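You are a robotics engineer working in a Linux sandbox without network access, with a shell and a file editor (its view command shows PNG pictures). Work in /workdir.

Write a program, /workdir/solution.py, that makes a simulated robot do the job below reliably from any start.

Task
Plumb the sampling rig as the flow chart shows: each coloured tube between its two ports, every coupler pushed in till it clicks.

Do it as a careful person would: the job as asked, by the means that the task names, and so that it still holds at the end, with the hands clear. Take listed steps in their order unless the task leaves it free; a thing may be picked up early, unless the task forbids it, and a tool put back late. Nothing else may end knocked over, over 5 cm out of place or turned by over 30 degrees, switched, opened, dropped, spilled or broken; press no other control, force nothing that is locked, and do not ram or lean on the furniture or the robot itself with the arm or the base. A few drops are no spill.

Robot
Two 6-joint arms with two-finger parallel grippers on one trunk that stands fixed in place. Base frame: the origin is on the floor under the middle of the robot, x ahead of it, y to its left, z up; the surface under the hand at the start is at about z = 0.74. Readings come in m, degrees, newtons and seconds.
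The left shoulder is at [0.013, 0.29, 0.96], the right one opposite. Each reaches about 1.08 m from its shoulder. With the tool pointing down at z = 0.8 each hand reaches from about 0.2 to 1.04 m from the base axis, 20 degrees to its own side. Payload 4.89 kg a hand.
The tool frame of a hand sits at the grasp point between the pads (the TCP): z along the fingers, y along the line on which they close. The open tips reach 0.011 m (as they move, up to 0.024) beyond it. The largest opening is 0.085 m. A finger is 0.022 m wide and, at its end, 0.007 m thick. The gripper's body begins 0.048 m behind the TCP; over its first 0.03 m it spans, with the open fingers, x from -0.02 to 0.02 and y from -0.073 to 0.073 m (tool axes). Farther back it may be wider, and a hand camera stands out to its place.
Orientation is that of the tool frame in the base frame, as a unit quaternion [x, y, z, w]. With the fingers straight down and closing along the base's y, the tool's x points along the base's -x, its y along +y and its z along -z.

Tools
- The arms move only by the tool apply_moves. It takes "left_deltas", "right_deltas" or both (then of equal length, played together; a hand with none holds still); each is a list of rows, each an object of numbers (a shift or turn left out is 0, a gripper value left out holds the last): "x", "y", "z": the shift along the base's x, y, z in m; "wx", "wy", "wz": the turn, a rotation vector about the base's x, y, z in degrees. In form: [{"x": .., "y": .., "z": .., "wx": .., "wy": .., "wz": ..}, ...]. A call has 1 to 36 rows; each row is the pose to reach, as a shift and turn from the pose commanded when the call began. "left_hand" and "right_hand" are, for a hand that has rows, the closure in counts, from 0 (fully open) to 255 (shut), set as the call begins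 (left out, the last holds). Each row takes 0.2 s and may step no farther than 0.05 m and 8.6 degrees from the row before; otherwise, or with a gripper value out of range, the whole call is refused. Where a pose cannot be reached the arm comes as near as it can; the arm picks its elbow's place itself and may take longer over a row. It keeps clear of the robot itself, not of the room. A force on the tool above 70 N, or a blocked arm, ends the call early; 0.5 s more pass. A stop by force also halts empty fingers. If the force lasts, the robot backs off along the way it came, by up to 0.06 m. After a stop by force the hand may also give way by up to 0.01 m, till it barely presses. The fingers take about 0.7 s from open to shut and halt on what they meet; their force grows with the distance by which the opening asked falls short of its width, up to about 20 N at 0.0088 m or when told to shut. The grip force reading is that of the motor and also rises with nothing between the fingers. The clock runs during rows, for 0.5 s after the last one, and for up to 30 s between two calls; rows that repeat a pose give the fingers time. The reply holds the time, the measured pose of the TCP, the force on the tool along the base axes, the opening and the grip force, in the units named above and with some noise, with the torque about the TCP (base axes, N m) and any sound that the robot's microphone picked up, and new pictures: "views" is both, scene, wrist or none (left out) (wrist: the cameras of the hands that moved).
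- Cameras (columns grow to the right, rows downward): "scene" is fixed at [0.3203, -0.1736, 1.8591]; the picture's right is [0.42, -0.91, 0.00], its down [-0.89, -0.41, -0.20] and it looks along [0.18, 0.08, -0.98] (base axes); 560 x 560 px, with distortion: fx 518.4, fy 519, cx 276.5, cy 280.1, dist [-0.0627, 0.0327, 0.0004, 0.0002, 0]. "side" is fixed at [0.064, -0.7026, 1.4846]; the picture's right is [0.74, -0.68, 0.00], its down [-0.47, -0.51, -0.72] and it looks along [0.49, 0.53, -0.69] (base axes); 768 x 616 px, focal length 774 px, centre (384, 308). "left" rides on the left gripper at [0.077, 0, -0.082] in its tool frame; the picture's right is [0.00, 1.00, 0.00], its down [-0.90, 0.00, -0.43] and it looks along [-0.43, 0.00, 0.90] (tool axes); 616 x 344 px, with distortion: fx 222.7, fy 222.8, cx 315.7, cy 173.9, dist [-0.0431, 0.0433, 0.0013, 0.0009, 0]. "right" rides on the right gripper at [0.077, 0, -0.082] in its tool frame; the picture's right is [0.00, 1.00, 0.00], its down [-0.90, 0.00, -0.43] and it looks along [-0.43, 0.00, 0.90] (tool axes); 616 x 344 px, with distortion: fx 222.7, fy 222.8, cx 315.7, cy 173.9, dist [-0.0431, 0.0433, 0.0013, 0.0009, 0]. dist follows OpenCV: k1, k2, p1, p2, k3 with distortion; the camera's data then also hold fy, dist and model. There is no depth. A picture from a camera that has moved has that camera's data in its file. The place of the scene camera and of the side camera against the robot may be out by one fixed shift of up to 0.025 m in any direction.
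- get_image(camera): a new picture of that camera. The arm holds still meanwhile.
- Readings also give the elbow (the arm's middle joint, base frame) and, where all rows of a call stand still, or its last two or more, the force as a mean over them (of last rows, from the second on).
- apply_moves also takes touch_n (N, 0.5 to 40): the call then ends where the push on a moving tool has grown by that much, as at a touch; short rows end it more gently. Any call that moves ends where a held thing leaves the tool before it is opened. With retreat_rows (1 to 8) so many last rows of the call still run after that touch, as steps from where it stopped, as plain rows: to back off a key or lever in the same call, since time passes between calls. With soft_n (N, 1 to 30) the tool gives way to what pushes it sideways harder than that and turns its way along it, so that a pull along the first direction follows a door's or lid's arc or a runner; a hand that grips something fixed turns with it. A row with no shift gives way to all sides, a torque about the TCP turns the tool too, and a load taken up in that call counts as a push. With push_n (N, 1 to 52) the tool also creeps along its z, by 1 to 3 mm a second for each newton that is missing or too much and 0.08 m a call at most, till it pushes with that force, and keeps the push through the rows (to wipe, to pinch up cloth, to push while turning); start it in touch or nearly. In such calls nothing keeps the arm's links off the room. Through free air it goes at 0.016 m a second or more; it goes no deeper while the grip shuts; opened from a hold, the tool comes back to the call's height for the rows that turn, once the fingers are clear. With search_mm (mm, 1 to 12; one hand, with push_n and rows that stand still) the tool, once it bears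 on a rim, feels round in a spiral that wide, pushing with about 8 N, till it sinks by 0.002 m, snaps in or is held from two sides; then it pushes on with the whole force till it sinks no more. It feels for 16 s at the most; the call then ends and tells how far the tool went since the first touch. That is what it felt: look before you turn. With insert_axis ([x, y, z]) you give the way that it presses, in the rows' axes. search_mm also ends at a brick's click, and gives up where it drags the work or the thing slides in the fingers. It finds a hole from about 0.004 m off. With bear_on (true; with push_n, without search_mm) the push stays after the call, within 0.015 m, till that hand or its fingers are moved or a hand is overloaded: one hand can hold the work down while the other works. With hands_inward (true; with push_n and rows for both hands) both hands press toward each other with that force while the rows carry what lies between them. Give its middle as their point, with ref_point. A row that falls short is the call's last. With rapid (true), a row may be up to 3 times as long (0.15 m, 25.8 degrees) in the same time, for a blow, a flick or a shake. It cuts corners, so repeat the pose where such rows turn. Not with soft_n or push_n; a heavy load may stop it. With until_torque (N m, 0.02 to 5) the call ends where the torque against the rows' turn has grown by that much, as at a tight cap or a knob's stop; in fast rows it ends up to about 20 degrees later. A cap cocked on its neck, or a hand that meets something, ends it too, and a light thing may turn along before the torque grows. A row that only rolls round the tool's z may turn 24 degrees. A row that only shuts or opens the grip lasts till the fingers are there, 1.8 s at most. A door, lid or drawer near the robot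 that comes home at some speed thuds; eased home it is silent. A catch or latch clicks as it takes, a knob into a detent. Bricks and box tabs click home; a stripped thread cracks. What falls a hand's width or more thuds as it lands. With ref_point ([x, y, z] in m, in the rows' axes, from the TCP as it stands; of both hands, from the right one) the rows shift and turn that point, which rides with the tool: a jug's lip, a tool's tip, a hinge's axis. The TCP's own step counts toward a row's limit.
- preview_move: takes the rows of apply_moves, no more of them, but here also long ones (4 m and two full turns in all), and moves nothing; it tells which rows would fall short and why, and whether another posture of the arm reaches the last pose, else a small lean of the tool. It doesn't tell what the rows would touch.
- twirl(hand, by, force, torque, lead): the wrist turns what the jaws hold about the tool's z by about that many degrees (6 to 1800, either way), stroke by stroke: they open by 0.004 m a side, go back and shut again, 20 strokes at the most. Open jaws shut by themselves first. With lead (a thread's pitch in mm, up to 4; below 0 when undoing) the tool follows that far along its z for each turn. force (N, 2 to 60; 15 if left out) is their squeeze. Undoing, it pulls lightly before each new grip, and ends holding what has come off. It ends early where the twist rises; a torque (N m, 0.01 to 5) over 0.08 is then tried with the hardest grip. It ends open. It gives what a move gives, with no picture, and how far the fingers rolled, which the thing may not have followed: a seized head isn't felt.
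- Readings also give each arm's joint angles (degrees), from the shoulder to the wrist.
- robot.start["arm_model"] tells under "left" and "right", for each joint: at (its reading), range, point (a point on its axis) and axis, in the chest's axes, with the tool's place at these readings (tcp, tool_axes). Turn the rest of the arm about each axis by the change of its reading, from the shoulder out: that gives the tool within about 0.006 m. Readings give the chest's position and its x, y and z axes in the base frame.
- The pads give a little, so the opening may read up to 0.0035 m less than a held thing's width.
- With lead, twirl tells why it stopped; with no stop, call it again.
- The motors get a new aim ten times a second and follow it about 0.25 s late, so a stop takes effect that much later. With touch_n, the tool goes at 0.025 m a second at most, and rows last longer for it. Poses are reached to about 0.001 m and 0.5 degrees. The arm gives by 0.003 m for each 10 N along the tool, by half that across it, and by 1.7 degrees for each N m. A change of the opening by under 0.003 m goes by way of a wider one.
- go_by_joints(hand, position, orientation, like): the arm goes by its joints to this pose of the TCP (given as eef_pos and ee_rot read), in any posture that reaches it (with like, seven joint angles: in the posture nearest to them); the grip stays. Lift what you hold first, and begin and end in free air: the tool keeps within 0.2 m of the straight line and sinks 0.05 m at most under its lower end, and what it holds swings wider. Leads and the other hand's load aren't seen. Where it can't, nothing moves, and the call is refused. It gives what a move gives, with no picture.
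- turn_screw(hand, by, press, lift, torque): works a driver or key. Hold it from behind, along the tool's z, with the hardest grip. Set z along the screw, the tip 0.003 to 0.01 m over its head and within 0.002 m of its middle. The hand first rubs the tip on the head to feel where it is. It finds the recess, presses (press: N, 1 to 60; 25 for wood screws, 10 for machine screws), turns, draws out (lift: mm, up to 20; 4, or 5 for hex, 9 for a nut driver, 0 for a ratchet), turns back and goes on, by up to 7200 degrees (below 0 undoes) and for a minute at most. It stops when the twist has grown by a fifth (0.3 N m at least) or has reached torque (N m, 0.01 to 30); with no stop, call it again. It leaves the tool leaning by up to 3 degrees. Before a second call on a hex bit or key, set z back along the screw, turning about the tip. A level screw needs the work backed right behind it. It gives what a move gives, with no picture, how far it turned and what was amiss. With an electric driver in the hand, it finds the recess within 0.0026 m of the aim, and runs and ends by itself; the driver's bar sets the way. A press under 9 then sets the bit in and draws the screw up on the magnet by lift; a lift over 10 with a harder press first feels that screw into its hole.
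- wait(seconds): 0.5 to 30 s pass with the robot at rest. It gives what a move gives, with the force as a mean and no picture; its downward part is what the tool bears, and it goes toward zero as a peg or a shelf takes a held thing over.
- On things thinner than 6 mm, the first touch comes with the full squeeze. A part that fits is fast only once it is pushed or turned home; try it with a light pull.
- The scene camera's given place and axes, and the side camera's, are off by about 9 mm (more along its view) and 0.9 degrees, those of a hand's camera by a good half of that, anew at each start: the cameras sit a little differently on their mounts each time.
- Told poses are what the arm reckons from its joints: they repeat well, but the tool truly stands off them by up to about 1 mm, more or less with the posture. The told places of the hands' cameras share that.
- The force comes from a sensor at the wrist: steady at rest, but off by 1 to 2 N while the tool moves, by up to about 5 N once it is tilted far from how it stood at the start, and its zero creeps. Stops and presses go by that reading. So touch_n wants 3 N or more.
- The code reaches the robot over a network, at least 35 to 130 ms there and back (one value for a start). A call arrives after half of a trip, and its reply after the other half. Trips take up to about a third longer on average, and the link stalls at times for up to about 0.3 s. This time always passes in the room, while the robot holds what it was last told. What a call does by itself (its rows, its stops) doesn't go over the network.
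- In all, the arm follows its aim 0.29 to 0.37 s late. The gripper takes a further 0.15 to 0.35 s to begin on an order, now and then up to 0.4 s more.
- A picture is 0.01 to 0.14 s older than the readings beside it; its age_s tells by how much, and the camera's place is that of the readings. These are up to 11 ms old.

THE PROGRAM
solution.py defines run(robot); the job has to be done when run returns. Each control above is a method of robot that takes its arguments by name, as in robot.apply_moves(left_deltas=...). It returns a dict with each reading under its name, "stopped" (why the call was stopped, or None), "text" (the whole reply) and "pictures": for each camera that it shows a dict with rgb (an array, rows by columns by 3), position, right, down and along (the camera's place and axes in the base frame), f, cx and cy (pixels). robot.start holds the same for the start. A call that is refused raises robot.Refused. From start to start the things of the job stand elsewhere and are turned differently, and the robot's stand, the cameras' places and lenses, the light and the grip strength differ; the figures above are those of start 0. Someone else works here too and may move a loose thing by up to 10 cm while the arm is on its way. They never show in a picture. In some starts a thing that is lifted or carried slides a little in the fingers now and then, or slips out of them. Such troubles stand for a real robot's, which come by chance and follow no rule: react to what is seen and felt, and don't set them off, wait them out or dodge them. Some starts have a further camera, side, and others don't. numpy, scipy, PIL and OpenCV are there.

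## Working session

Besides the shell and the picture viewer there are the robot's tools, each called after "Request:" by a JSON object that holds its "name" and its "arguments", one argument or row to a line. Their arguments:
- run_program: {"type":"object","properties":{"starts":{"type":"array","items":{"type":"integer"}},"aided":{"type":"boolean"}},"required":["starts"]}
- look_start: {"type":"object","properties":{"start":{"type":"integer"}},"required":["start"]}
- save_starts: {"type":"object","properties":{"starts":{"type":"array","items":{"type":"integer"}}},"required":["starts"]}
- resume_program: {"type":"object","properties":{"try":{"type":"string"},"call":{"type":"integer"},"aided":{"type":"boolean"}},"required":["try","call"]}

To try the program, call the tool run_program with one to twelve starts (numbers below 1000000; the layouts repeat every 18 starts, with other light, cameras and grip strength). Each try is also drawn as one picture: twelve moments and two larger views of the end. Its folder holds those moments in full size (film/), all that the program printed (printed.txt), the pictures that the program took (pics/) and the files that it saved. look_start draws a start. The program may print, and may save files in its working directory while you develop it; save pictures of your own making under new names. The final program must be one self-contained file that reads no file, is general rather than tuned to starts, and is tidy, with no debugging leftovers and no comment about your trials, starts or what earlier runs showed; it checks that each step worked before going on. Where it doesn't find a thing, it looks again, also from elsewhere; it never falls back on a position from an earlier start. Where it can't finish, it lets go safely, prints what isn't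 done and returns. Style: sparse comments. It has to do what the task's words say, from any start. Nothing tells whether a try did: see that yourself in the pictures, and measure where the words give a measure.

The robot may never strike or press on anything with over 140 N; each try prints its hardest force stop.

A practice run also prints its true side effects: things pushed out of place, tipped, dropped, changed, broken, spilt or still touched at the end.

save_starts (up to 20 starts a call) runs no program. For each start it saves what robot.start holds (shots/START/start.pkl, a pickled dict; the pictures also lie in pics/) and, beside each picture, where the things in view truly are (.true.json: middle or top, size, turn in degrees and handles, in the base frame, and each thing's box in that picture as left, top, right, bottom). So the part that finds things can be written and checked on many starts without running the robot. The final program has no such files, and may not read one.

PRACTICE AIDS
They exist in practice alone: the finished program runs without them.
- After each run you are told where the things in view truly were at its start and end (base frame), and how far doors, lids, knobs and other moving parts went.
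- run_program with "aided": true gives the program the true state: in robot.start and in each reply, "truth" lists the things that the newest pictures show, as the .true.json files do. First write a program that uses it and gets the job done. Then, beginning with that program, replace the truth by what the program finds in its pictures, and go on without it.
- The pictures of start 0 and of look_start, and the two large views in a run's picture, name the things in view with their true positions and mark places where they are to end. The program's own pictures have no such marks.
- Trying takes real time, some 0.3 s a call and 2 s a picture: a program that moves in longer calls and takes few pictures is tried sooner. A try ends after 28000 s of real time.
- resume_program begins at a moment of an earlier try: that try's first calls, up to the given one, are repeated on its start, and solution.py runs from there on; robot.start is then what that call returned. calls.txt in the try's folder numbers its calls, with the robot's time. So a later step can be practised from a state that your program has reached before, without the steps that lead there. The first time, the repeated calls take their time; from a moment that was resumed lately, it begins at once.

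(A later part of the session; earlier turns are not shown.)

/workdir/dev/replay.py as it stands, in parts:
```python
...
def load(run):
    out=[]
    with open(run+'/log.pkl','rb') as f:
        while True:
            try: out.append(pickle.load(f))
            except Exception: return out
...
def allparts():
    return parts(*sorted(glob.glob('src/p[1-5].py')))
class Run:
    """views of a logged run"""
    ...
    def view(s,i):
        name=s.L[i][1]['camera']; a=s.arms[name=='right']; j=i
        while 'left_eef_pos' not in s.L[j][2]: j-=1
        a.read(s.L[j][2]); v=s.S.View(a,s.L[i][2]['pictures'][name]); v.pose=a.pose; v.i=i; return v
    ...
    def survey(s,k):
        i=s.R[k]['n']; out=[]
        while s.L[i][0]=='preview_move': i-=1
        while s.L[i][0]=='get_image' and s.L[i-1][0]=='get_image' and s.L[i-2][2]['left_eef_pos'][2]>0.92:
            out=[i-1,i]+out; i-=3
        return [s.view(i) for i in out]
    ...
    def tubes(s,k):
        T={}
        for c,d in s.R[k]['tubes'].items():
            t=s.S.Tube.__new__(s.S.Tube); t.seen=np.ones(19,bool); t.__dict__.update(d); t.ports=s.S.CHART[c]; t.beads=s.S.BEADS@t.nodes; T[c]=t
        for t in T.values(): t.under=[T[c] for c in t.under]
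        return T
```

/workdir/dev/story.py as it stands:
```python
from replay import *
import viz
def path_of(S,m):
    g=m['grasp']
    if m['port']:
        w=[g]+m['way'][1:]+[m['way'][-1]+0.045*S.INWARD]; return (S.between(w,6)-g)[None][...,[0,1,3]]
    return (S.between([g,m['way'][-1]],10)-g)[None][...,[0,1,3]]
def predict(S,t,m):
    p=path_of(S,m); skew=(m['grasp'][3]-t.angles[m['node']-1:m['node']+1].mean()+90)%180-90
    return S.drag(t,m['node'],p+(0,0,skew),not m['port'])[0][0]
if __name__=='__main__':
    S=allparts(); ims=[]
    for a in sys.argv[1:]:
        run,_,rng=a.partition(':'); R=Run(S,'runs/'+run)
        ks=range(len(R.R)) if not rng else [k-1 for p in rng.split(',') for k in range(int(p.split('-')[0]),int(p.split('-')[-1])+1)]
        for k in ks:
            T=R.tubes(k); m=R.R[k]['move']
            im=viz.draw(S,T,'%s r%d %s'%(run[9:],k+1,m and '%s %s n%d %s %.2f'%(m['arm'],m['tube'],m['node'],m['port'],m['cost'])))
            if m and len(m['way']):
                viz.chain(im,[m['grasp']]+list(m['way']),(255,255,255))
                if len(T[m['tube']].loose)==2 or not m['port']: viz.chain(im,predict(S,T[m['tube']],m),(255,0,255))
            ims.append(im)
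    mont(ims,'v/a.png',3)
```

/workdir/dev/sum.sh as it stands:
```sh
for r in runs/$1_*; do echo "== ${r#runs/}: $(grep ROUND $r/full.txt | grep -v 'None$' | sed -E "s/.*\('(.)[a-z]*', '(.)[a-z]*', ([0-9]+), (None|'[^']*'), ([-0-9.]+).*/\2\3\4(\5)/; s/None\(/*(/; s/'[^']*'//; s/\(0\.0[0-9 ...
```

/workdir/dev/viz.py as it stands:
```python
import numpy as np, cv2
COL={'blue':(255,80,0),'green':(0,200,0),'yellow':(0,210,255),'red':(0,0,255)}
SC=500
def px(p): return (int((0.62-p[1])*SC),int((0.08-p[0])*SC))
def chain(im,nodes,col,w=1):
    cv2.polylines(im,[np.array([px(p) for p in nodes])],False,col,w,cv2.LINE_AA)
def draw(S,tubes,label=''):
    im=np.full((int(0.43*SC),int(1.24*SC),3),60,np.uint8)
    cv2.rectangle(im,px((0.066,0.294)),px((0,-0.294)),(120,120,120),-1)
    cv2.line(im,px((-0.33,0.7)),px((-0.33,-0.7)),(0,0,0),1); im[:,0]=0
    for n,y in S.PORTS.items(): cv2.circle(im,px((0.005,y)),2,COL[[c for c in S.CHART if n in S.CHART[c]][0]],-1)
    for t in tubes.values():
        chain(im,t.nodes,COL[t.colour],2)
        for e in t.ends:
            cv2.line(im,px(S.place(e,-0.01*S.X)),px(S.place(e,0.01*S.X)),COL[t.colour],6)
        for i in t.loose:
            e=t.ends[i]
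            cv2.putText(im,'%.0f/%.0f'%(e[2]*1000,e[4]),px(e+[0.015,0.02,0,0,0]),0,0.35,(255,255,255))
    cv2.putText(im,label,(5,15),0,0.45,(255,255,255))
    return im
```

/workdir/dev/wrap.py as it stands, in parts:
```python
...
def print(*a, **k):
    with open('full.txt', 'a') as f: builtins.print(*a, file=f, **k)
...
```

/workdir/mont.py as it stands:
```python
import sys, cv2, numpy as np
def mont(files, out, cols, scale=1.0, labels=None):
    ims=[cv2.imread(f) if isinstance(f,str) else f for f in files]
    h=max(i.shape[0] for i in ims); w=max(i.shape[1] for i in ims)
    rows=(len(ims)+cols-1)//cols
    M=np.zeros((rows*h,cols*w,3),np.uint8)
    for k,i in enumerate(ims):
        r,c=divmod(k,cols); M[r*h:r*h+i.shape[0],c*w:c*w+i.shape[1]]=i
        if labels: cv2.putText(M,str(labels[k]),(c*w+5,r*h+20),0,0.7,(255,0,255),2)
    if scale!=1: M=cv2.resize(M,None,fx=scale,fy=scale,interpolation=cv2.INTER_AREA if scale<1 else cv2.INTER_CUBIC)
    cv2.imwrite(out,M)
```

Request:
{"name": "run_program", "arguments": {
  "starts": [36,37,21,22,25,26,27,28,30,31,34,35]
}}

```text
start 36: the program ran to its end; ended at 422 s after 266 calls; force stops 0; side effects: none; picture: runs/009_start36/film.png
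truly, at the start (base frame, m): blue tube middle [0.449, 0.186, 0.743]; blue tube coupler middle [0.414, 0.346, 0.747], turned 20.0 degrees; blue tube coupler middle [0.497, 0.03, 0.747], turned 18.0 degrees; green tube middle [0.556, -0.013, 0.743]; green tube coupler middle [0.559, 0.15, 0.747], turned 5.0 degrees; green tube coupler middle [0.566, -0.176, 0.747], turned 5.0 degrees; yellow tube middle [0.644, -0.382, 0.743]; yellow tube coupler middle [0.648, -0.219, 0.747], turned 0.0 degrees; yellow tube coupler middle [0.628, -0.544, 0.747], turned 0.0 degrees; red tube middle [0.496, -0.385, 0.743]; red tube coupler middle [0.485, -0.222, 0.747], turned 5.0 degrees; red tube coupler middle [0.494, -0.548, 0.747], turned 6.0 degrees
truly, at the end (base frame, m): blue tube middle [0.581, 0.086, 0.778]; blue tube coupler middle [0.663, 0.162, 0.785], turned 127.0 degrees; blue tube coupler middle [0.663, 0.01, 0.785], turned -84.0 degrees; green tube middle [0.579, -0.001, 0.775]; green tube coupler middle [0.663, 0.07, 0.785], turned -91.0 degrees; green tube coupler middle [0.663, -0.07, 0.785], turned -38.0 degrees; yellow tube middle [0.579, -0.2, 0.774]; yellow tube coupler middle [0.663, -0.13, 0.785], turned -61.0 degrees; yellow tube coupler middle [0.663, -0.27, 0.785], turned -167.0 degrees; red tube middle [0.581, -0.286, 0.777]; red tube coupler middle [0.664, -0.21, 0.785], turned -158.0 degrees; red tube coupler middle [0.664, -0.362, 0.785], turned -180.0 degrees
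All four tubes are plugged in. rounds 10 failed 0 cpu 55

start 37: the program ran to its end; ended at 384 s after 246 calls; force stops 0; side effects: none; picture: runs/009_start37/film.png
truly, at the start (base frame, m): blue tube middle [0.441, 0.319, 0.743]; blue tube coupler middle [0.439, 0.482, 0.747], turned 8.0 degrees; blue tube coupler middle [0.456, 0.156, 0.747], turned 7.0 degrees; green tube middle [0.567, 0.359, 0.743]; green tube coupler middle [0.511, 0.512, 0.747], turned 26.0 degrees; green tube coupler middle [0.636, 0.211, 0.747], turned 26.0 degrees; yellow tube middle [0.579, -0.088, 0.743]; yellow tube coupler middle [0.512, 0.061, 0.747], turned 25.0 degrees; yellow tube coupler middle [0.633, -0.242, 0.747], turned 25.0 degrees; red tube middle [0.469, -0.18, 0.743]; red tube coupler middle [0.482, -0.017, 0.747], turned -3.0 degrees; red tube coupler middle [0.443, -0.341, 0.747], turned -3.0 degrees
truly, at the end (base frame, m): blue tube middle [0.581, 0.287, 0.778]; blue tube coupler middle [0.663, 0.362, 0.785], turned 84.0 degrees; blue tube coupler middle [0.663, 0.21, 0.785], turned -88.0 degrees; green tube middle [0.58, 0.202, 0.774]; green tube coupler middle [0.664, 0.27, 0.785], turned -146.0 degrees; green tube coupler middle [0.663, 0.13, 0.785], turned -90.0 degrees; yellow tube middle [0.579, 0.0, 0.775]; yellow tube coupler middle [0.663, 0.07, 0.785], turned 77.0 degrees; yellow tube coupler middle [0.663, -0.07, 0.785], turned -86.0 degrees; red tube middle [0.58, -0.087, 0.778]; red tube coupler middle [0.663, -0.01, 0.785], turned -167.0 degrees; red tube coupler middle [0.663, -0.162, 0.785], turned 95.0 degrees
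All four tubes are plugged in. rounds 9 failed 0 cpu 45

start 21: the program ran to its end; ended at 528 s after 345 calls; force stops 0; side effects: none; picture: runs/009_start21/film.png
truly, at the start (base frame, m): blue tube middle [0.564, 0.252, 0.743]; blue tube coupler middle [0.534, 0.413, 0.747], turned 18.0 degrees; blue tube coupler middle [0.606, 0.095, 0.747], turned 16.0 degrees; green tube middle [0.556, 0.141, 0.745]; green tube coupler middle [0.588, 0.301, 0.747], turned -99.0 degrees; green tube coupler middle [0.543, -0.021, 0.747], turned 8.0 degrees; yellow tube middle [0.621, -0.343, 0.743]; yellow tube coupler middle [0.596, -0.182, 0.747], turned 10.0 degrees; yellow tube coupler middle [0.628, -0.506, 0.747], turned 4.0 degrees; red tube middle [0.595, -0.394, 0.745]; red tube coupler middle [0.657, -0.243, 0.747], turned -114.0 degrees; red tube coupler middle [0.526, -0.542, 0.747], turned -12.0 degrees
truly, at the end (base frame, m): blue tube middle [0.581, 0.136, 0.778]; blue tube coupler middle [0.663, 0.212, 0.785], turned -89.0 degrees; blue tube coupler middle [0.664, 0.06, 0.785], turned -14.0 degrees; green tube middle [0.579, 0.05, 0.774]; green tube coupler middle [0.663, 0.12, 0.785], turned 34.0 degrees; green tube coupler middle [0.663, -0.02, 0.785], turned -87.0 degrees; yellow tube middle [0.579, -0.151, 0.775]; yellow tube coupler middle [0.663, -0.08, 0.785], turned 12.0 degrees; yellow tube coupler middle [0.663, -0.22, 0.785], turned -69.0 degrees; red tube middle [0.582, -0.235, 0.779]; red tube coupler middle [0.663, -0.16, 0.785], turned 89.0 degrees; red tube coupler middle [0.664, -0.312, 0.785], turned 90.0 degrees
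All four tubes are plugged in. rounds 14 failed 0 cpu 80

start 22: the program ran to its end; ended at 405 s after 265 calls; force stops 0; side effects: none; picture: runs/009_start22/film.png
truly, at the start (base frame, m): blue tube middle [0.43, 0.318, 0.743]; blue tube coupler middle [0.377, 0.472, 0.747], turned 26.0 degrees; blue tube coupler middle [0.494, 0.168, 0.747], turned 25.0 degrees; green tube middle [0.512, 0.262, 0.743]; green tube coupler middle [0.479, 0.422, 0.747], turned 18.0 degrees; green tube coupler middle [0.557, 0.105, 0.747], turned 17.0 degrees; yellow tube middle [0.387, -0.128, 0.743]; yellow tube coupler middle [0.357, 0.032, 0.747], turned 12.0 degrees; yellow tube coupler middle [0.404, -0.291, 0.747], turned 12.0 degrees; red tube middle [0.478, -0.258, 0.743]; red tube coupler middle [0.485, -0.095, 0.747], turned -2.0 degrees; red tube coupler middle [0.457, -0.42, 0.747], turned -1.0 degrees
truly, at the end (base frame, m): blue tube middle [0.481, 0.186, 0.777]; blue tube coupler middle [0.564, 0.262, 0.785], turned -85.0 degrees; blue tube coupler middle [0.564, 0.11, 0.785], turned -93.0 degrees; green tube middle [0.479, 0.101, 0.773]; green tube coupler middle [0.563, 0.17, 0.785], turned 9.0 degrees; green tube coupler middle [0.563, 0.03, 0.785], turned -90.0 degrees; yellow tube middle [0.479, -0.1, 0.778]; yellow tube coupler middle [0.563, -0.03, 0.785], turned -115.0 degrees; yellow tube coupler middle [0.563, -0.17, 0.785], turned 165.0 degrees; red tube middle [0.481, -0.186, 0.775]; red tube coupler middle [0.563, -0.11, 0.785], turned -94.0 degrees; red tube coupler middle [0.563, -0.262, 0.785], turned 103.0 degrees
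All four tubes are plugged in. rounds 10 failed 0 cpu 53

start 25: the program ran to its end; ended at 411 s after 265 calls; force stops 0; side effects: none; picture: runs/009_start25/film.png
truly, at the start (base frame, m): blue tube middle [0.308, 0.155, 0.743]; blue tube coupler middle [0.334, 0.316, 0.747], turned -2.0 degrees; blue tube coupler middle [0.293, -0.008, 0.747], turned -4.0 degrees; green tube middle [0.477, 0.149, 0.743]; green tube coupler middle [0.455, 0.31, 0.747], turned 14.0 degrees; green tube coupler middle [0.514, -0.01, 0.747], turned 14.0 degrees; yellow tube middle [0.384, -0.2, 0.743]; yellow tube coupler middle [0.375, -0.037, 0.747], turned 4.0 degrees; yellow tube coupler middle [0.379, -0.363, 0.747], turned 4.0 degrees; red tube middle [0.431, -0.306, 0.743]; red tube coupler middle [0.481, -0.151, 0.747], turned -17.0 degrees; red tube coupler middle [0.368, -0.457, 0.747], turned -16.0 degrees; flow chart middle [0.847, 0.037, 0.873], turned -81.0 degrees
truly, at the end (base frame, m): blue tube middle [0.431, 0.137, 0.779]; blue tube coupler middle [0.514, 0.212, 0.785], turned -116.0 degrees; blue tube coupler middle [0.513, 0.06, 0.785], turned 14.0 degrees; green tube middle [0.429, 0.052, 0.775]; green tube coupler middle [0.513, 0.12, 0.785], turned 100.0 degrees; green tube coupler middle [0.513, -0.02, 0.785], turned -88.0 degrees; yellow tube middle [0.429, -0.15, 0.776]; yellow tube coupler middle [0.513, -0.08, 0.785], turned -121.0 degrees; yellow tube coupler middle [0.513, -0.22, 0.785], turned -88.0 degrees; red tube middle [0.43, -0.237, 0.779]; red tube coupler middle [0.513, -0.16, 0.785], turned -136.0 degrees; red tube coupler middle [0.513, -0.312, 0.785], turned -81.0 degrees
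All four tubes are plugged in. rounds 10 failed 0 cpu 54

start 26: the program ran to its end; ended at 407 s after 265 calls; force stops 0; side effects: none; picture: runs/009_start26/film.png
truly, at the start (base frame, m): blue tube middle [0.527, 0.15, 0.743]; blue tube coupler middle [0.535, 0.313, 0.747], turned 4.0 degrees; blue tube coupler middle [0.531, -0.013, 0.747], turned 3.0 degrees; green tube middle [0.356, 0.055, 0.743]; green tube coupler middle [0.368, 0.218, 0.747], turned 2.0 degrees; green tube coupler middle [0.358, -0.108, 0.747], turned 2.0 degrees; yellow tube middle [0.381, -0.196, 0.743]; yellow tube coupler middle [0.377, -0.033, 0.747], turned 3.0 degrees; yellow tube coupler middle [0.372, -0.359, 0.747], turned 3.0 degrees; red tube middle [0.474, -0.32, 0.743]; red tube coupler middle [0.523, -0.164, 0.747], turned -16.0 degrees; red tube coupler middle [0.412, -0.471, 0.747], turned -16.0 degrees
truly, at the end (base frame, m): blue tube middle [0.531, 0.137, 0.774]; blue tube coupler middle [0.614, 0.212, 0.785], turned 139.0 degrees; blue tube coupler middle [0.613, 0.06, 0.785], turned -91.0 degrees; green tube middle [0.529, 0.05, 0.776]; green tube coupler middle [0.613, 0.12, 0.785], turned -88.0 degrees; green tube coupler middle [0.613, -0.02, 0.785], turned -1.0 degrees; yellow tube middle [0.529, -0.15, 0.778]; yellow tube coupler middle [0.613, -0.08, 0.785], turned -93.0 degrees; yellow tube coupler middle [0.614, -0.22, 0.785], turned 59.0 degrees; red tube middle [0.531, -0.236, 0.776]; red tube coupler middle [0.613, -0.16, 0.785], turned -92.0 degrees; red tube coupler middle [0.613, -0.312, 0.785], turned -86.0 degrees
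All four tubes are plugged in. rounds 10 failed 0 cpu 53

start 27: the program ran to its end; ended at 445 s after 285 calls; force stops 0; side effects: none; picture: runs/009_start27/film.png
truly, at the start (base frame, m): blue tube middle [0.431, 0.315, 0.745]; blue tube coupler middle [0.436, 0.478, 0.747], turned 5.0 degrees; blue tube coupler middle [0.454, 0.155, 0.747], turned -1.0 degrees; green tube middle [0.422, 0.247, 0.743]; green tube coupler middle [0.482, 0.398, 0.747], turned -15.0 degrees; green tube coupler middle [0.391, 0.088, 0.747], turned -1.0 degrees; yellow tube middle [0.471, -0.278, 0.743]; yellow tube coupler middle [0.435, -0.119, 0.747], turned 14.0 degrees; yellow tube coupler middle [0.493, -0.44, 0.747], turned 14.0 degrees; red tube middle [0.358, -0.225, 0.743]; red tube coupler middle [0.314, -0.068, 0.747], turned 17.0 degrees; red tube coupler middle [0.388, -0.386, 0.747], turned 17.0 degrees; flow chart middle [0.819, 0.009, 0.873], turned -80.0 degrees; sealed tubing carton middle [0.925, 0.43, 0.77], turned -83.0 degrees
truly, at the end (base frame, m): blue tube middle [0.431, 0.186, 0.777]; blue tube coupler middle [0.513, 0.262, 0.785], turned -88.0 degrees; blue tube coupler middle [0.513, 0.11, 0.785], turned -150.0 degrees; green tube middle [0.43, 0.1, 0.774]; green tube coupler middle [0.513, 0.17, 0.785], turned 159.0 degrees; green tube coupler middle [0.513, 0.03, 0.785], turned -92.0 degrees; yellow tube middle [0.429, -0.1, 0.775]; yellow tube coupler middle [0.513, -0.03, 0.785], turned -96.0 degrees; yellow tube coupler middle [0.514, -0.17, 0.785], turned 94.0 degrees; red tube middle [0.431, -0.185, 0.777]; red tube coupler middle [0.513, -0.11, 0.785], turned 18.0 degrees; red tube coupler middle [0.514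, -0.262, 0.785], turned -88.0 degrees
All four tubes are plugged in. rounds 11 failed 0 cpu 58

start 28: the program ran to its end; ended at 457 s after 310 calls; force stops 0; side effects: none; picture: runs/009_start28/film.png
truly, at the start (base frame, m): blue tube middle [0.338, 0.27, 0.743]; blue tube coupler middle [0.338, 0.433, 0.747], turned 7.0 degrees; blue tube coupler middle [0.35, 0.107, 0.747], turned 6.0 degrees; green tube middle [0.481, 0.212, 0.743]; green tube coupler middle [0.475, 0.376, 0.747], turned 8.0 degrees; green tube coupler middle [0.501, 0.051, 0.747], turned 8.0 degrees; yellow tube middle [0.417, -0.251, 0.743]; yellow tube coupler middle [0.468, -0.097, 0.747], turned -16.0 degrees; yellow tube coupler middle [0.353, -0.402, 0.747], turned -16.0 degrees; red tube middle [0.389, -0.208, 0.745]; red tube coupler middle [0.34, -0.052, 0.747], turned 27.0 degrees; red tube coupler middle [0.443, -0.362, 0.747], turned -63.0 degrees; flow chart middle [0.764, -0.03, 0.873], turned -78.0 degrees
truly, at the end (base frame, m): blue tube middle [0.432, 0.187, 0.777]; blue tube coupler middle [0.514, 0.262, 0.785], turned 163.0 degrees; blue tube coupler middle [0.514, 0.11, 0.785], turned -85.0 degrees; green tube middle [0.429, 0.102, 0.773]; green tube coupler middle [0.513, 0.17, 0.784], turned -1.0 degrees; green tube coupler middle [0.513, 0.03, 0.785], turned -91.0 degrees; yellow tube middle [0.429, -0.1, 0.774]; yellow tube coupler middle [0.513, -0.03, 0.785], turned -98.0 degrees; yellow tube coupler middle [0.514, -0.17, 0.785], turned -172.0 degrees; red tube middle [0.43, -0.186, 0.777]; red tube coupler middle [0.513, -0.11, 0.784], turned 13.0 degrees; red tube coupler middle [0.513, -0.262, 0.785], turned -87.0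 degrees
All four tubes are plugged in. rounds 12 failed 0 cpu 61

start 30: the program ran to its end; ended at 495 s after 324 calls; force stops 0; side effects: none; picture: runs/009_start30/film.png
truly, at the start (base frame, m): blue tube middle [0.476, 0.356, 0.745]; blue tube coupler middle [0.459, 0.51, 0.747], turned 2.0 degrees; blue tube coupler middle [0.571, 0.235, 0.747], turned -35.0 degrees; green tube middle [0.496, 0.29, 0.743]; green tube coupler middle [0.538, 0.447, 0.747], turned -7.0 degrees; green tube coupler middle [0.473, 0.129, 0.747], turned -3.0 degrees; yellow tube middle [0.537, -0.189, 0.743]; yellow tube coupler middle [0.566, -0.029, 0.747], turned -9.0 degrees; yellow tube coupler middle [0.495, -0.347, 0.747], turned -9.0 degrees; red tube middle [0.432, -0.154, 0.743]; red tube coupler middle [0.421, 0.009, 0.747], turned 5.0 degrees; red tube coupler middle [0.429, -0.317, 0.747], turned 6.0 degrees
truly, at the end (base frame, m): blue tube middle [0.531, 0.235, 0.782]; blue tube coupler middle [0.613, 0.312, 0.785], turned 90.0 degrees; blue tube coupler middle [0.613, 0.16, 0.785], turned 90.0 degrees; green tube middle [0.529, 0.151, 0.782]; green tube coupler middle [0.614, 0.22, 0.785], turned -139.0 degrees; green tube coupler middle [0.612, 0.08, 0.785], turned -84.0 degrees; yellow tube middle [0.529, -0.05, 0.776]; yellow tube coupler middle [0.613, 0.02, 0.785], turned -92.0 degrees; yellow tube coupler middle [0.614, -0.12, 0.785], turned 72.0 degrees; red tube middle [0.53, -0.136, 0.778]; red tube coupler middle [0.613, -0.06, 0.785], turned -99.0 degrees; red tube coupler middle [0.613, -0.212, 0.785], turned -32.0 degrees
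All four tubes are plugged in. rounds 12 failed 0 cpu 76

start 31: the program ran to its end; ended at 546 s after 342 calls; force stops 0; side effects: none; picture: runs/009_start31/film.png
truly, at the start (base frame, m): blue tube middle [0.406, 0.057, 0.743]; blue tube coupler middle [0.416, 0.219, 0.747], turned 4.0 degrees; blue tube coupler middle [0.409, -0.106, 0.747], turned 2.0 degrees; green tube middle [0.61, 0.147, 0.743]; green tube coupler middle [0.571, 0.305, 0.747], turned 20.0 degrees; green tube coupler middle [0.662, -0.008, 0.747], turned 20.0 degrees; yellow tube middle [0.639, -0.28, 0.743]; yellow tube coupler middle [0.575, -0.13, 0.747], turned 27.0 degrees; yellow tube coupler middle [0.691, -0.435, 0.747], turned 25.0 degrees; red tube middle [0.568, -0.359, 0.744]; red tube coupler middle [0.621, -0.205, 0.752], turned 33.0 degrees; red tube coupler middle [0.505, -0.51, 0.747], turned -12.0 degrees; flow chart middle [0.907, 0.024, 0.873], turned -102.0 degrees
truly, at the end (base frame, m): blue tube middle [0.58, 0.137, 0.778]; blue tube coupler middle [0.663, 0.212, 0.785], turned 96.0 degrees; blue tube coupler middle [0.663, 0.06, 0.785], turned -21.0 degrees; green tube middle [0.58, 0.051, 0.775]; green tube coupler middle [0.664, 0.12, 0.785], turned 126.0 degrees; green tube coupler middle [0.663, -0.02, 0.785], turned -89.0 degrees; yellow tube middle [0.595, -0.165, 0.775]; yellow tube coupler middle [0.663, -0.08, 0.785], turned -141.0 degrees; yellow tube coupler middle [0.664, -0.22, 0.785], turned 170.0 degrees; red tube middle [0.582, -0.241, 0.778]; red tube coupler middle [0.663, -0.16, 0.785], turned -94.0 degrees; red tube coupler middle [0.664, -0.312, 0.785], turned -70.0 degrees
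All four tubes are plugged in. rounds 14 failed 0 cpu 75

start 34: the program ran to its end; ended at 412 s after 265 calls; force stops 0; side effects: none; picture: runs/009_start34/film.png
truly, at the start (base frame, m): blue tube middle [0.481, 0.246, 0.743]; blue tube coupler middle [0.469, 0.409, 0.747], turned 11.0 degrees; blue tube coupler middle [0.506, 0.085, 0.747], turned 10.0 degrees; green tube middle [0.434, 0.164, 0.743]; green tube coupler middle [0.429, 0.327, 0.747], turned 8.0 degrees; green tube coupler middle [0.452, 0.002, 0.747], turned 8.0 degrees; yellow tube middle [0.569, -0.144, 0.743]; yellow tube coupler middle [0.515, 0.01, 0.747], turned 20.0 degrees; yellow tube coupler middle [0.61, -0.302, 0.747], turned 20.0 degrees; red tube middle [0.442, -0.245, 0.743]; red tube coupler middle [0.418, -0.083, 0.747], turned 10.0 degrees; red tube coupler middle [0.452, -0.408, 0.747], turned 10.0 degrees
truly, at the end (base frame, m): blue tube middle [0.531, 0.138, 0.775]; blue tube coupler middle [0.614, 0.213, 0.785], turned -92.0 degrees; blue tube coupler middle [0.613, 0.06, 0.785], turned -62.0 degrees; green tube middle [0.529, 0.051, 0.778]; green tube coupler middle [0.613, 0.121, 0.785], turned -95.0 degrees; green tube coupler middle [0.613, -0.02, 0.785], turned 122.0 degrees; yellow tube middle [0.529, -0.149, 0.775]; yellow tube coupler middle [0.613, -0.08, 0.785], turned 96.0 degrees; yellow tube coupler middle [0.613, -0.22, 0.785], turned -88.0 degrees; red tube middle [0.53, -0.235, 0.777]; red tube coupler middle [0.613, -0.16, 0.785], turned 128.0 degrees; red tube coupler middle [0.613, -0.312, 0.784], turned -176.0 degrees
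All four tubes are plugged in. rounds 10 failed 0 cpu 50

start 35: the program ran to its end; ended at 478 s after 330 calls; force stops 0; side effects: sr red tube a on the floor; sr red tube b on the floor; picture: runs/009_start35/film.png
truly, at the start (base frame, m): blue tube middle [0.39, 0.266, 0.743]; blue tube coupler middle [0.398, 0.429, 0.747], turned 5.0 degrees; blue tube coupler middle [0.395, 0.103, 0.747], turned 3.0 degrees; green tube middle [0.563, 0.23, 0.743]; green tube coupler middle [0.606, 0.387, 0.747], turned -9.0 degrees; green tube coupler middle [0.534, 0.069, 0.747], turned -9.0 degrees; yellow tube middle [0.462, -0.144, 0.743]; yellow tube coupler middle [0.494, 0.017, 0.747], turned 3.0 degrees; yellow tube coupler middle [0.448, -0.306, 0.747], turned 10.0 degrees; red tube middle [0.492, -0.118, 0.745]; red tube coupler middle [0.42, 0.026, 0.747], turned -57.0 degrees; red tube coupler middle [0.523, -0.276, 0.747], turned 16.0 degrees; flow chart middle [0.905, 0.022, 0.873], turned -86.0 degrees
truly, at the end (base frame, m): blue tube middle [0.531, 0.236, 0.777]; blue tube coupler middle [0.613, 0.312, 0.785], turned 133.0 degrees; blue tube coupler middle [0.613, 0.16, 0.785], turned -95.0 degrees; green tube middle [0.529, 0.148, 0.774]; green tube coupler middle [0.613, 0.22, 0.785], turned -90.0 degrees; green tube coupler middle [0.613, 0.08, 0.785], turned -90.0 degrees; yellow tube middle [0.529, -0.05, 0.776]; yellow tube coupler middle [0.614, 0.02, 0.785], turned -155.0 degrees; yellow tube coupler middle [0.614, -0.12, 0.785], turned -150.0 degrees; red tube middle [0.19, -0.223, 0.007]; red tube coupler middle [0.349, -0.248, 0.007], turned 77.0 degrees; red tube coupler middle [0.03, -0.244, 0.007],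 turned -79.0 degrees; flow chart middle [0.905, 0.022, 0.873], turned -86.0 degrees
Not done: red tube to pump OUT, red tube to waste IN rounds 11 failed 0 cpu 111
```

```bash
cd /workdir && bash dev/sum.sh 009
```

```text
== 009_start21: g1*(-4.91) g1 b1*(-3.29) g17 b17 b1 r10*(-2.41) r6*(-1.26) y1 y10*(-2.42) y17 r17 r1  snaps 8 search 0
== 009_start22: r17 r1 g1(0.26) b1*(-2.58) g17 y1 y17 b17 b1  snaps 8 search 0
== 009_start25: r17*(-3.42) y1 y17 r1(0.21) r17 g1(1.82) g17(0.16) b17 b1  snaps 8 search 0
== 009_start26: r17 r1 b1 b17 y17(1.54) g1*(-2.69) y1 g17 g1  snaps 8 search 1
== 009_start27: y17 y3*(-2.79) y1 r1 r17 b17*(-3.74) g1 g17 b17 b1  snaps 8 search 0
== 009_start28: g1(0.13) g17 b1 b17 r17*(-2.52) y17(2.09) y4*(-0.64) r17*(-2.76) y1 r1 r17  snaps 8 search 1
== 009_start30: y17(1.13) y1 r17 r1 g17*(-1.29) g17*(-1.84) b17(4.89) b4*(-3.05) b1 g1 g17  snaps 8 search 0
    r6:  second look {'blue': [0.034, 0.1], 'green': [0.022, 0.035, 0.28], 'yellow': [0.28], 'red': [0.28]}
    r6:  second look {'blue': [0.035, 0.1], 'green': [0.031, 0.021, 0.28], 'yellow': [0.28], 'red': [0.28]}
    r7:  second look {'blue': [0.11, 0.33], 'green': [0.023, 0.033, 0.28], 'yellow': [0.28], 'red': [0.28]}
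    r7:  second look {'blue': [0.11, 0.33], 'green': [0.021, 0.026, 0.28], 'yellow': [0.28], 'red': [0.28]}
== 009_start31: g1(1.36) y17*(-2.22) g17 b1(0.35) b17 y17*(-1.32) r1*(-1.47) r1*(-1.55) y17(1.34) r1*(-2.2) y1(1.5) r17 r1  snaps 8 search 2
== 009_start34: y1(0.27) y17 r1 r17 b17(0.97) g17*(-2.82) b1 g17 g1  snaps 8 search 0
== 009_start35: y17*(-1.27) y8*(-0.92) y1 y17 g17(0.21) g1 b1 b17  snaps 6 search 2
    r2:   #59 t=80.6 heard: thud, thud
    r2:  second look {'blue': [0.022, 0.017, 0.28], 'green': [0.021, 0.024, 0.28], 'yellow': [0.018, 0.015, 0.28], 'red': [0.011, 0.017, 0.28]}
    r2:  second look {'blue': [0.018, 0.016, 0.28], 'green': [0.022, 0.022, 0.28], 'yellow': [0.016, 0.015, 0.28], 'red': [0.011, 0.017, 0.28]}
    r3:  second look {'blue': [0.023, 0.019, 0.28], 'green': [0.024, 0.024, 0.28], 'yellow': [0.02, 0.28], 'red': [0.011, 0.017, 0.28]}
    r3:  second look {'blue': [0.019, 0.016, 0.28], 'green': [0.022, 0.022, 0.28], 'yellow': [0.02, 0.28], 'red': [0.011, 0.017, 0.28]}
    r4:  second look {'blue': [0.018, 0.021, 0.28], 'green': [0.023, 0.023, 0.28], 'yellow': [0.28], 'red': [0.011, 0.017, 0.28]}
    r4:  second look {'blue': [0.017, 0.018, 0.28], 'green': [0.022, 0.022, 0.28], 'yellow': [0.28], 'red': [0.011, 0.017, 0.28]}
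    r5:  second look {'blue': [0.023, 0.018, 0.28], 'green': [0.021, 0.28], 'yellow': [0.28], 'red': [0.011, 0.017, 0.28]}
    r5:  second look {'blue': [0.02, 0.017, 0.28], 'green': [0.02, 0.28], 'yellow': [0.28], 'red': [0.011, 0.017, 0.28]}
    r6:  second look {'blue': [0.017, 0.023, 0.28], 'green': [0.28], 'yellow': [0.28], 'red': [0.011, 0.017, 0.28]}
    r6:  second look {'blue': [0.016, 0.018, 0.28], 'green': [0.28], 'yellow': [0.28], 'red': [0.011, 0.017, 0.28]}
    r7:  second look {'blue': [0.02, 0.28], 'green': [0.28], 'yellow': [0.28], 'red': [0.011, 0.017, 0.28]}
    r7:  second look {'blue': [0.02, 0.28], 'green': [0.28], 'yellow': [0.28], 'red': [0.011, 0.017, 0.28]}
    r8:  second look {'blue': [0.28], 'green': [0.28], 'yellow': [0.28], 'red': [0.011, 0.017, 0.28]}
    r8:  second look {'blue': [0.28], 'green': [0.28], 'yellow': [0.28], 'red': [0.011, 0.017, 0.28]}
    r9:  second look {'blue': [0.28], 'green': [0.28], 'yellow': [0.28], 'red': [0.011, 0.017, 0.28]}
    r9:  second look {'blue': [0.28], 'green': [0.28], 'yellow': [0.28], 'red': [0.011, 0.017, 0.28]}
    r10:  second look {'blue': [0.28], 'green': [0.28], 'yellow': [0.28], 'red': [0.011, 0.017, 0.28]}
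    r10:  second look {'blue': [0.28], 'green': [0.28], 'yellow': [0.28], 'red': [0.011, 0.017, 0.28]}
    r11:Not done: red tube to pump OUT, red tube to waste IN
== 009_start36: g17 g1 b1 b17 y17(1.93) y6*(-2.89) y1 r1 r17  snaps 8 search 1
== 009_start37: g1(0.36) g17 b1 b17 y1 y17 r17 r1  snaps 8 search 0
```

```bash
cd /workdir && head -12 runs/009_start35/full.txt | cut -c1-200; python dev/story.py 009_start35:1-3 009_start30:5-10 009_start31:6-14
```

```text
cal left 17 0.06 0.26 [0.6254 0.0498 0.7396 0.1921] [ 3.51  1.11 -0.38  0.86 -1.64 -0.6  -1.08 -0.05  0.31  0.26]
cal right 13 0.13 0.45 [ 0.6245  0.0495  0.7399 -0.0183] [ 2.66  0.81 -0.14  0.65 -2.66  0.44  9.23 -0.47  0.06 -0.25]
ROUND 1 #31 ('right', 'yellow', 17, None, -1.27, [-0.176, -0.354, 0.007, -86.083, 0.0, 0.0])
  close [-0.5  0.8  0.   0.1  0. ] 0.006
  down [ 0.4  0.5  0.4 -0.  -0.1 -0.1] [-0.2  0.2  0.3] shut 0.014 [-0.   0.2  0. ]
ROUND 2 #50 ('right', 'yellow', 8, None, -0.92, [-0.204, -0.295, 0.004, -84.609, 0.0, 0.0])
  bare [-0.5 -0.1  0.9] 0.007 3.0
  down [-0.5  0.8 -1.8  0.1 -0.2  0. ] [1.1 0.5 2.7] shut 0.0043 [-0.2  0.1  0.7]
   #59 t=80.6 heard: thud, thud
  second look {'blue': [0.022, 0.017, 0.28], 'green': [0.021, 0.024, 0.28], 'yellow': [0.018, 0.015, 0.28], 'red': [0.011, 0.017, 0.28]}
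  second look {'blue': [0.018, 0.016, 0.28], 'green': [0.022, 0.022, 0.28], 'yellow': [0.016, 0.015, 0.28], 'red': [0.011, 0.017, 0.28]}
ROUND 3 #79 ('right', 'yellow', 1, 'meter OUT', 0.03, [-0.256, -0.219, 0.007, 87.967, 15.034, 0.0])
```

View /workdir/v/a.png

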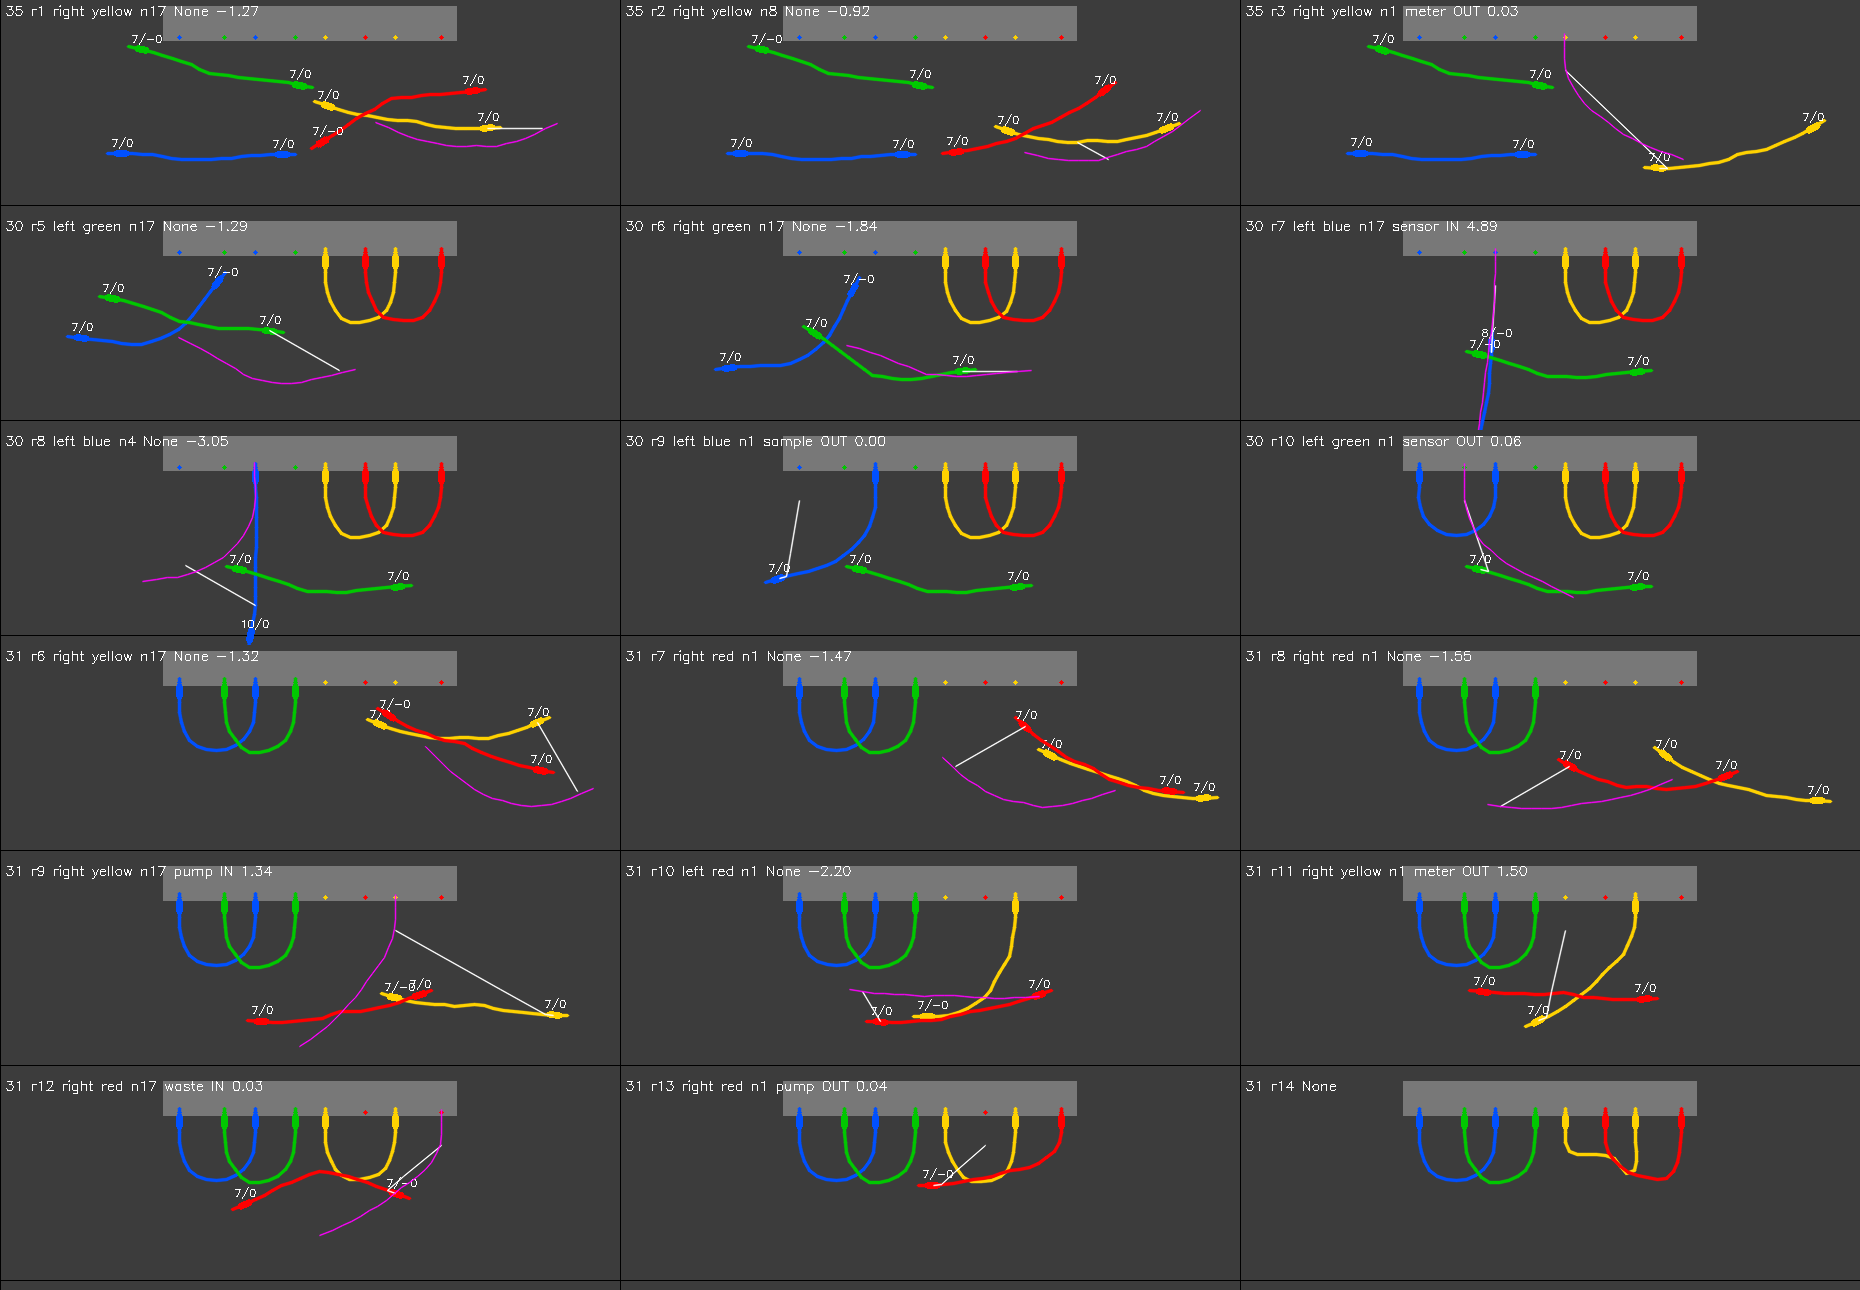

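```bash
cd /workdir && sed -n 50,64p runs/009_start35/calls.txt | cut -c1-160; ls runs/009_start35/film; python - <<'E'
import sys; sys.path+=['dev']
from replay import *
S=allparts(); R=Run(S,'runs/009_start35'); ims=[]
for i in [45,48,53,62,65]:
    if R.L[i][0]=='get_image': ims.append(R.view(i).rgb[...,::-1].copy())
R=Run(S,'runs/009_start30')
for k in (4,5,6): ims.append(R.survey(k)[2].rgb[...,::-1].copy())
mont(ims,'v/a.png',3)
E
```

```text
50 63.7 s preview_move
51 67.5 s apply_moves
52 69.5 s apply_moves
53 69.5 s get_image
54 73.0 s apply_moves
55 73.9 s apply_moves
56 75.8 s apply_moves
57 77.8 s apply_moves
58 79.5 s apply_moves
59 80.6 s apply_moves
60 82.1 s apply_moves
61 85.2 s apply_moves
62 85.2 s get_image
63 85.3 s get_image
64 86.8 s apply_moves
00_0s.png
01_19s.png
02_50s.png
03_76s.png
04_111s.png
05_136s.png
06_182s.png
07_218s.png
08_275s.png
09_324s.png
10_409s.png
11_478s.png
```

View /workdir/v/a.png

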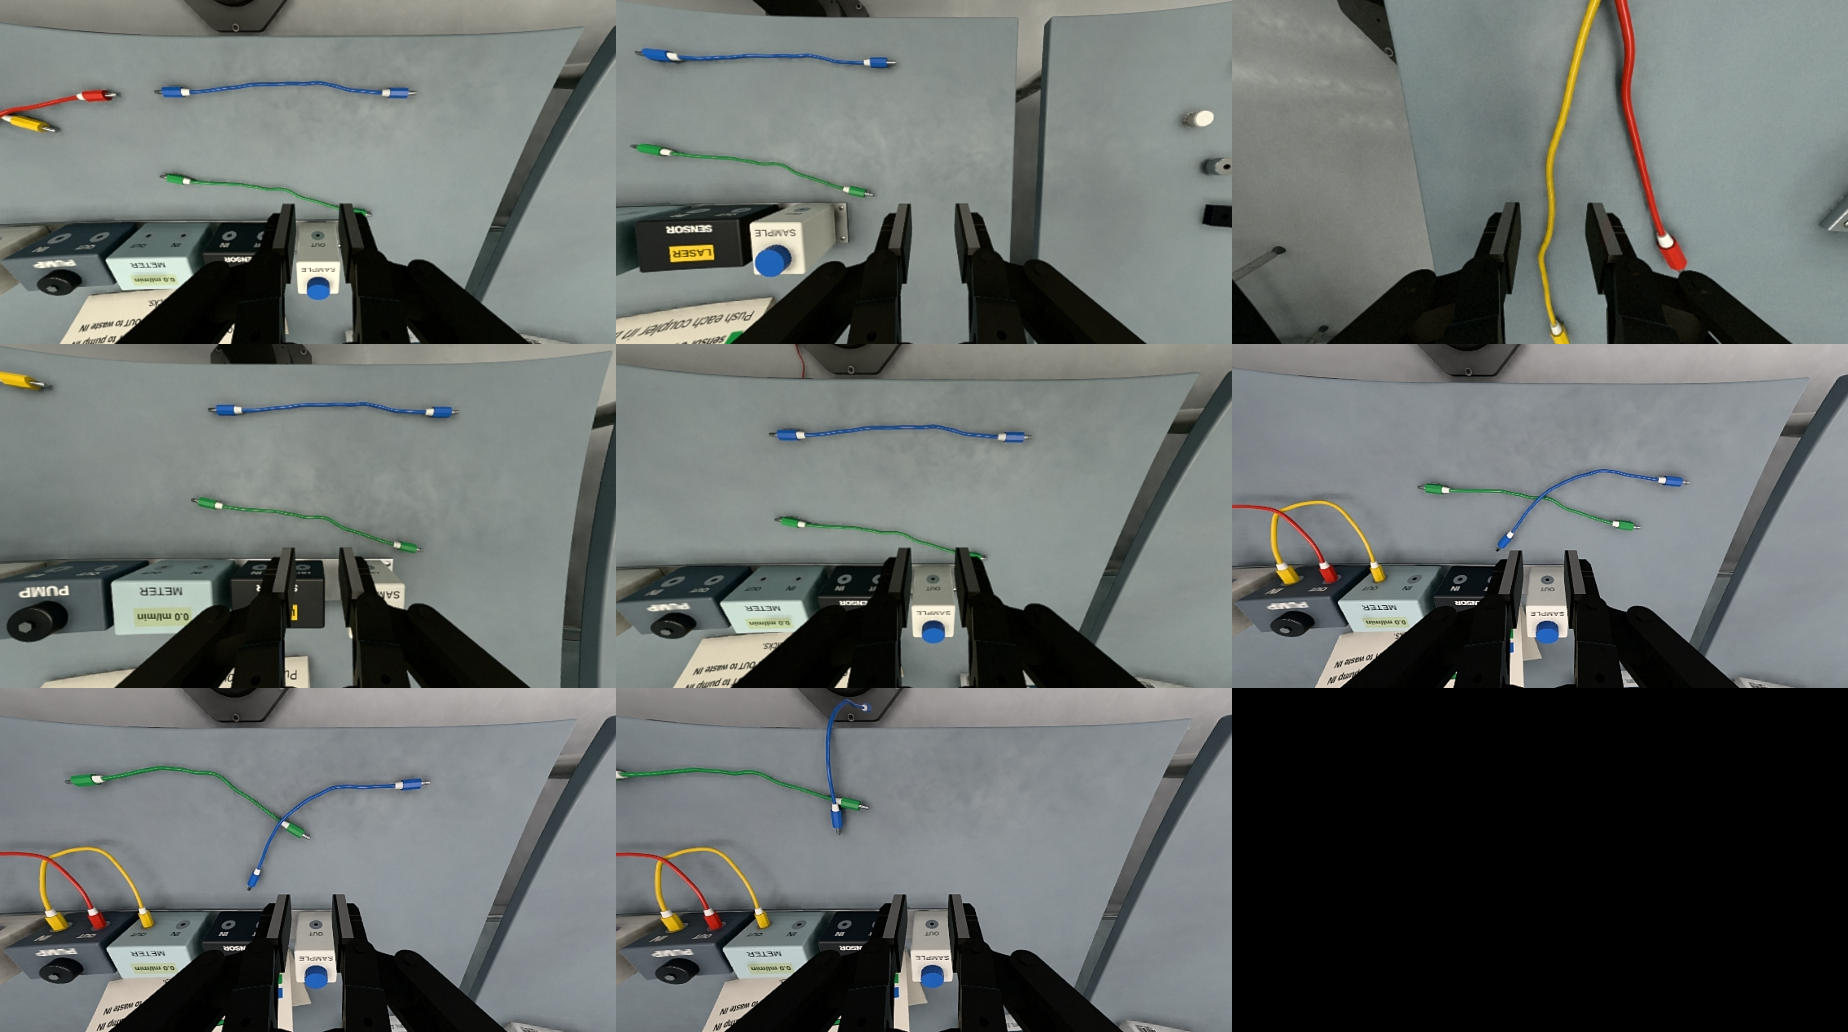

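```bash
cd /workdir && cat > dev/t12.py <<'E'
from replay import *
import story
S=allparts(); A=[]
for run in sorted(glob.glob(sys.argv[1])):
    R=Run.__new__(Run); R.S=S; R.R=pickle.load(open(run+'/rounds.pkl','rb'))
    for k in range(len(R.R)-1):
        m=R.R[k]['move']
        if not m: continue
        T,N=R.tubes(k),R.tubes(k+1); t=T[m['tube']]
        tag='%s r%d %s%d%s'%(run[5:],k+1,t.colour[0],m['node'],'' if m['port'] else '*')
        for c,o in T.items():
            if o is t or len(o.loose)<2: continue
            rel='it lay on top' if o in t.under else 'it lay under' if t in o.under else 'apart'
            if c not in N: print(tag,c,rel,'LOST'); continue
            d=min(np.linalg.norm(o.nodes-n,axis=1).max() for n in (N[c].nodes,N[c].nodes[::-1]))
            if d>0.025: print(tag,c,rel,'moved %.0f minx %.0f>%.0f'%(d*1e3,o.nodes[:,0].min()*1e3,N[c].nodes[:,0].min()*1e3))
        if not m['port'] and len(t.loose)==2 and t.colour in N:
            p=story.predict(S,t,m); A.append((round((N[t.colour].nodes[:,0].min()-p[:,0].min())*1e3),round(N[t.colour].nodes[:,0].min()*1e3),tag))
print(len(A),sorted(A)[:6]); print(sorted(A,key=lambda a:a[1])[:8])
E
python dev/t12.py 'runs/00[89]*'
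```

```text
008_start10 r5 y1* red it lay on top moved 58 minx -191>-191
008_start10 r6 r17* yellow it lay on top moved 48 minx -205>-188
008_start10 r7 r17* yellow it lay on top moved 76 minx -188>-210
008_start10 r8 y17 red it lay under moved 203 minx -206>-232
008_start17 r1 y1* red it lay on top moved 86 minx -218>-230
008_start3 r1 y1* red it lay on top moved 49 minx -158>-155
008_start3 r2 b17* green it lay on top moved 71 minx -135>-193
008_start3 r3 y17* red it lay on top moved 107 minx -155>-223
008_start3 r8 b1* green it lay on top moved 84 minx -192>-168
008_start9 r6 g1* blue it lay on top moved 137 minx -103>-222
009_start21 r7 r10* yellow it lay under moved 58 minx -81>-111
009_start27 r7 g1 blue apart moved 36 minx -188>-219
009_start30 r5 g17* blue it lay on top moved 86 minx -180>-228
009_start30 r6 g17* blue it lay on top moved 385 minx -228>-519
009_start31 r6 y17* red it lay on top moved 56 minx -175>-215
009_start31 r8 r1* yellow it lay on top moved 90 minx -232>-231
009_start31 r11 y1 red it lay on top moved 75 minx -200>-189
009_start35 r1 y17* red it lay on top moved 75 minx -218>-227
009_start35 r2 y8* red it lay on top LOST
41 [(-30, -267, '008_start10 r10 r1*'), (-19, -260, '009_start21 r7 r10*'), (-15, -258, '009_start21 r8 r6*'), (-15, -257, '009_start35 r2 y8*'), (-10, -248, '009_start26 r6 g1*'), (-10, -202, '008_start10 r6 r17*')]
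[(-30, -267, '008_start10 r10 r1*'), (-19, -260, '009_start21 r7 r10*'), (-15, -258, '009_start21 r8 r6*'), (-15, -257, '009_start35 r2 y8*'), (8, -249, '009_start30 r5 g17*'), (-10, -248, '009_start26 r6 g1*'), (0, -245, '009_start21 r3 b1*'), (-1, -245, '009_start30 r6 g17*')]
```

```bash
cd /workdir && python - <<'E'
import sys; sys.path+=['dev']
from replay import *
S=allparts(); R=Run(S,'runs/009_start31'); ims=[]
for k in (1,2,9,10,11,12,13):
    v=R.survey(k)[3]; ims.append(cv2.resize(v.rgb[20:230,130:520,::-1],None,fx=1.5,fy=1.5))
v=R.survey(13)[5]; ims.append(cv2.resize(v.rgb[20:230,226:616,::-1],None,fx=1.5,fy=1.5))
mont(ims,'v/a.png',3)
E
```

```text
(no output)
```

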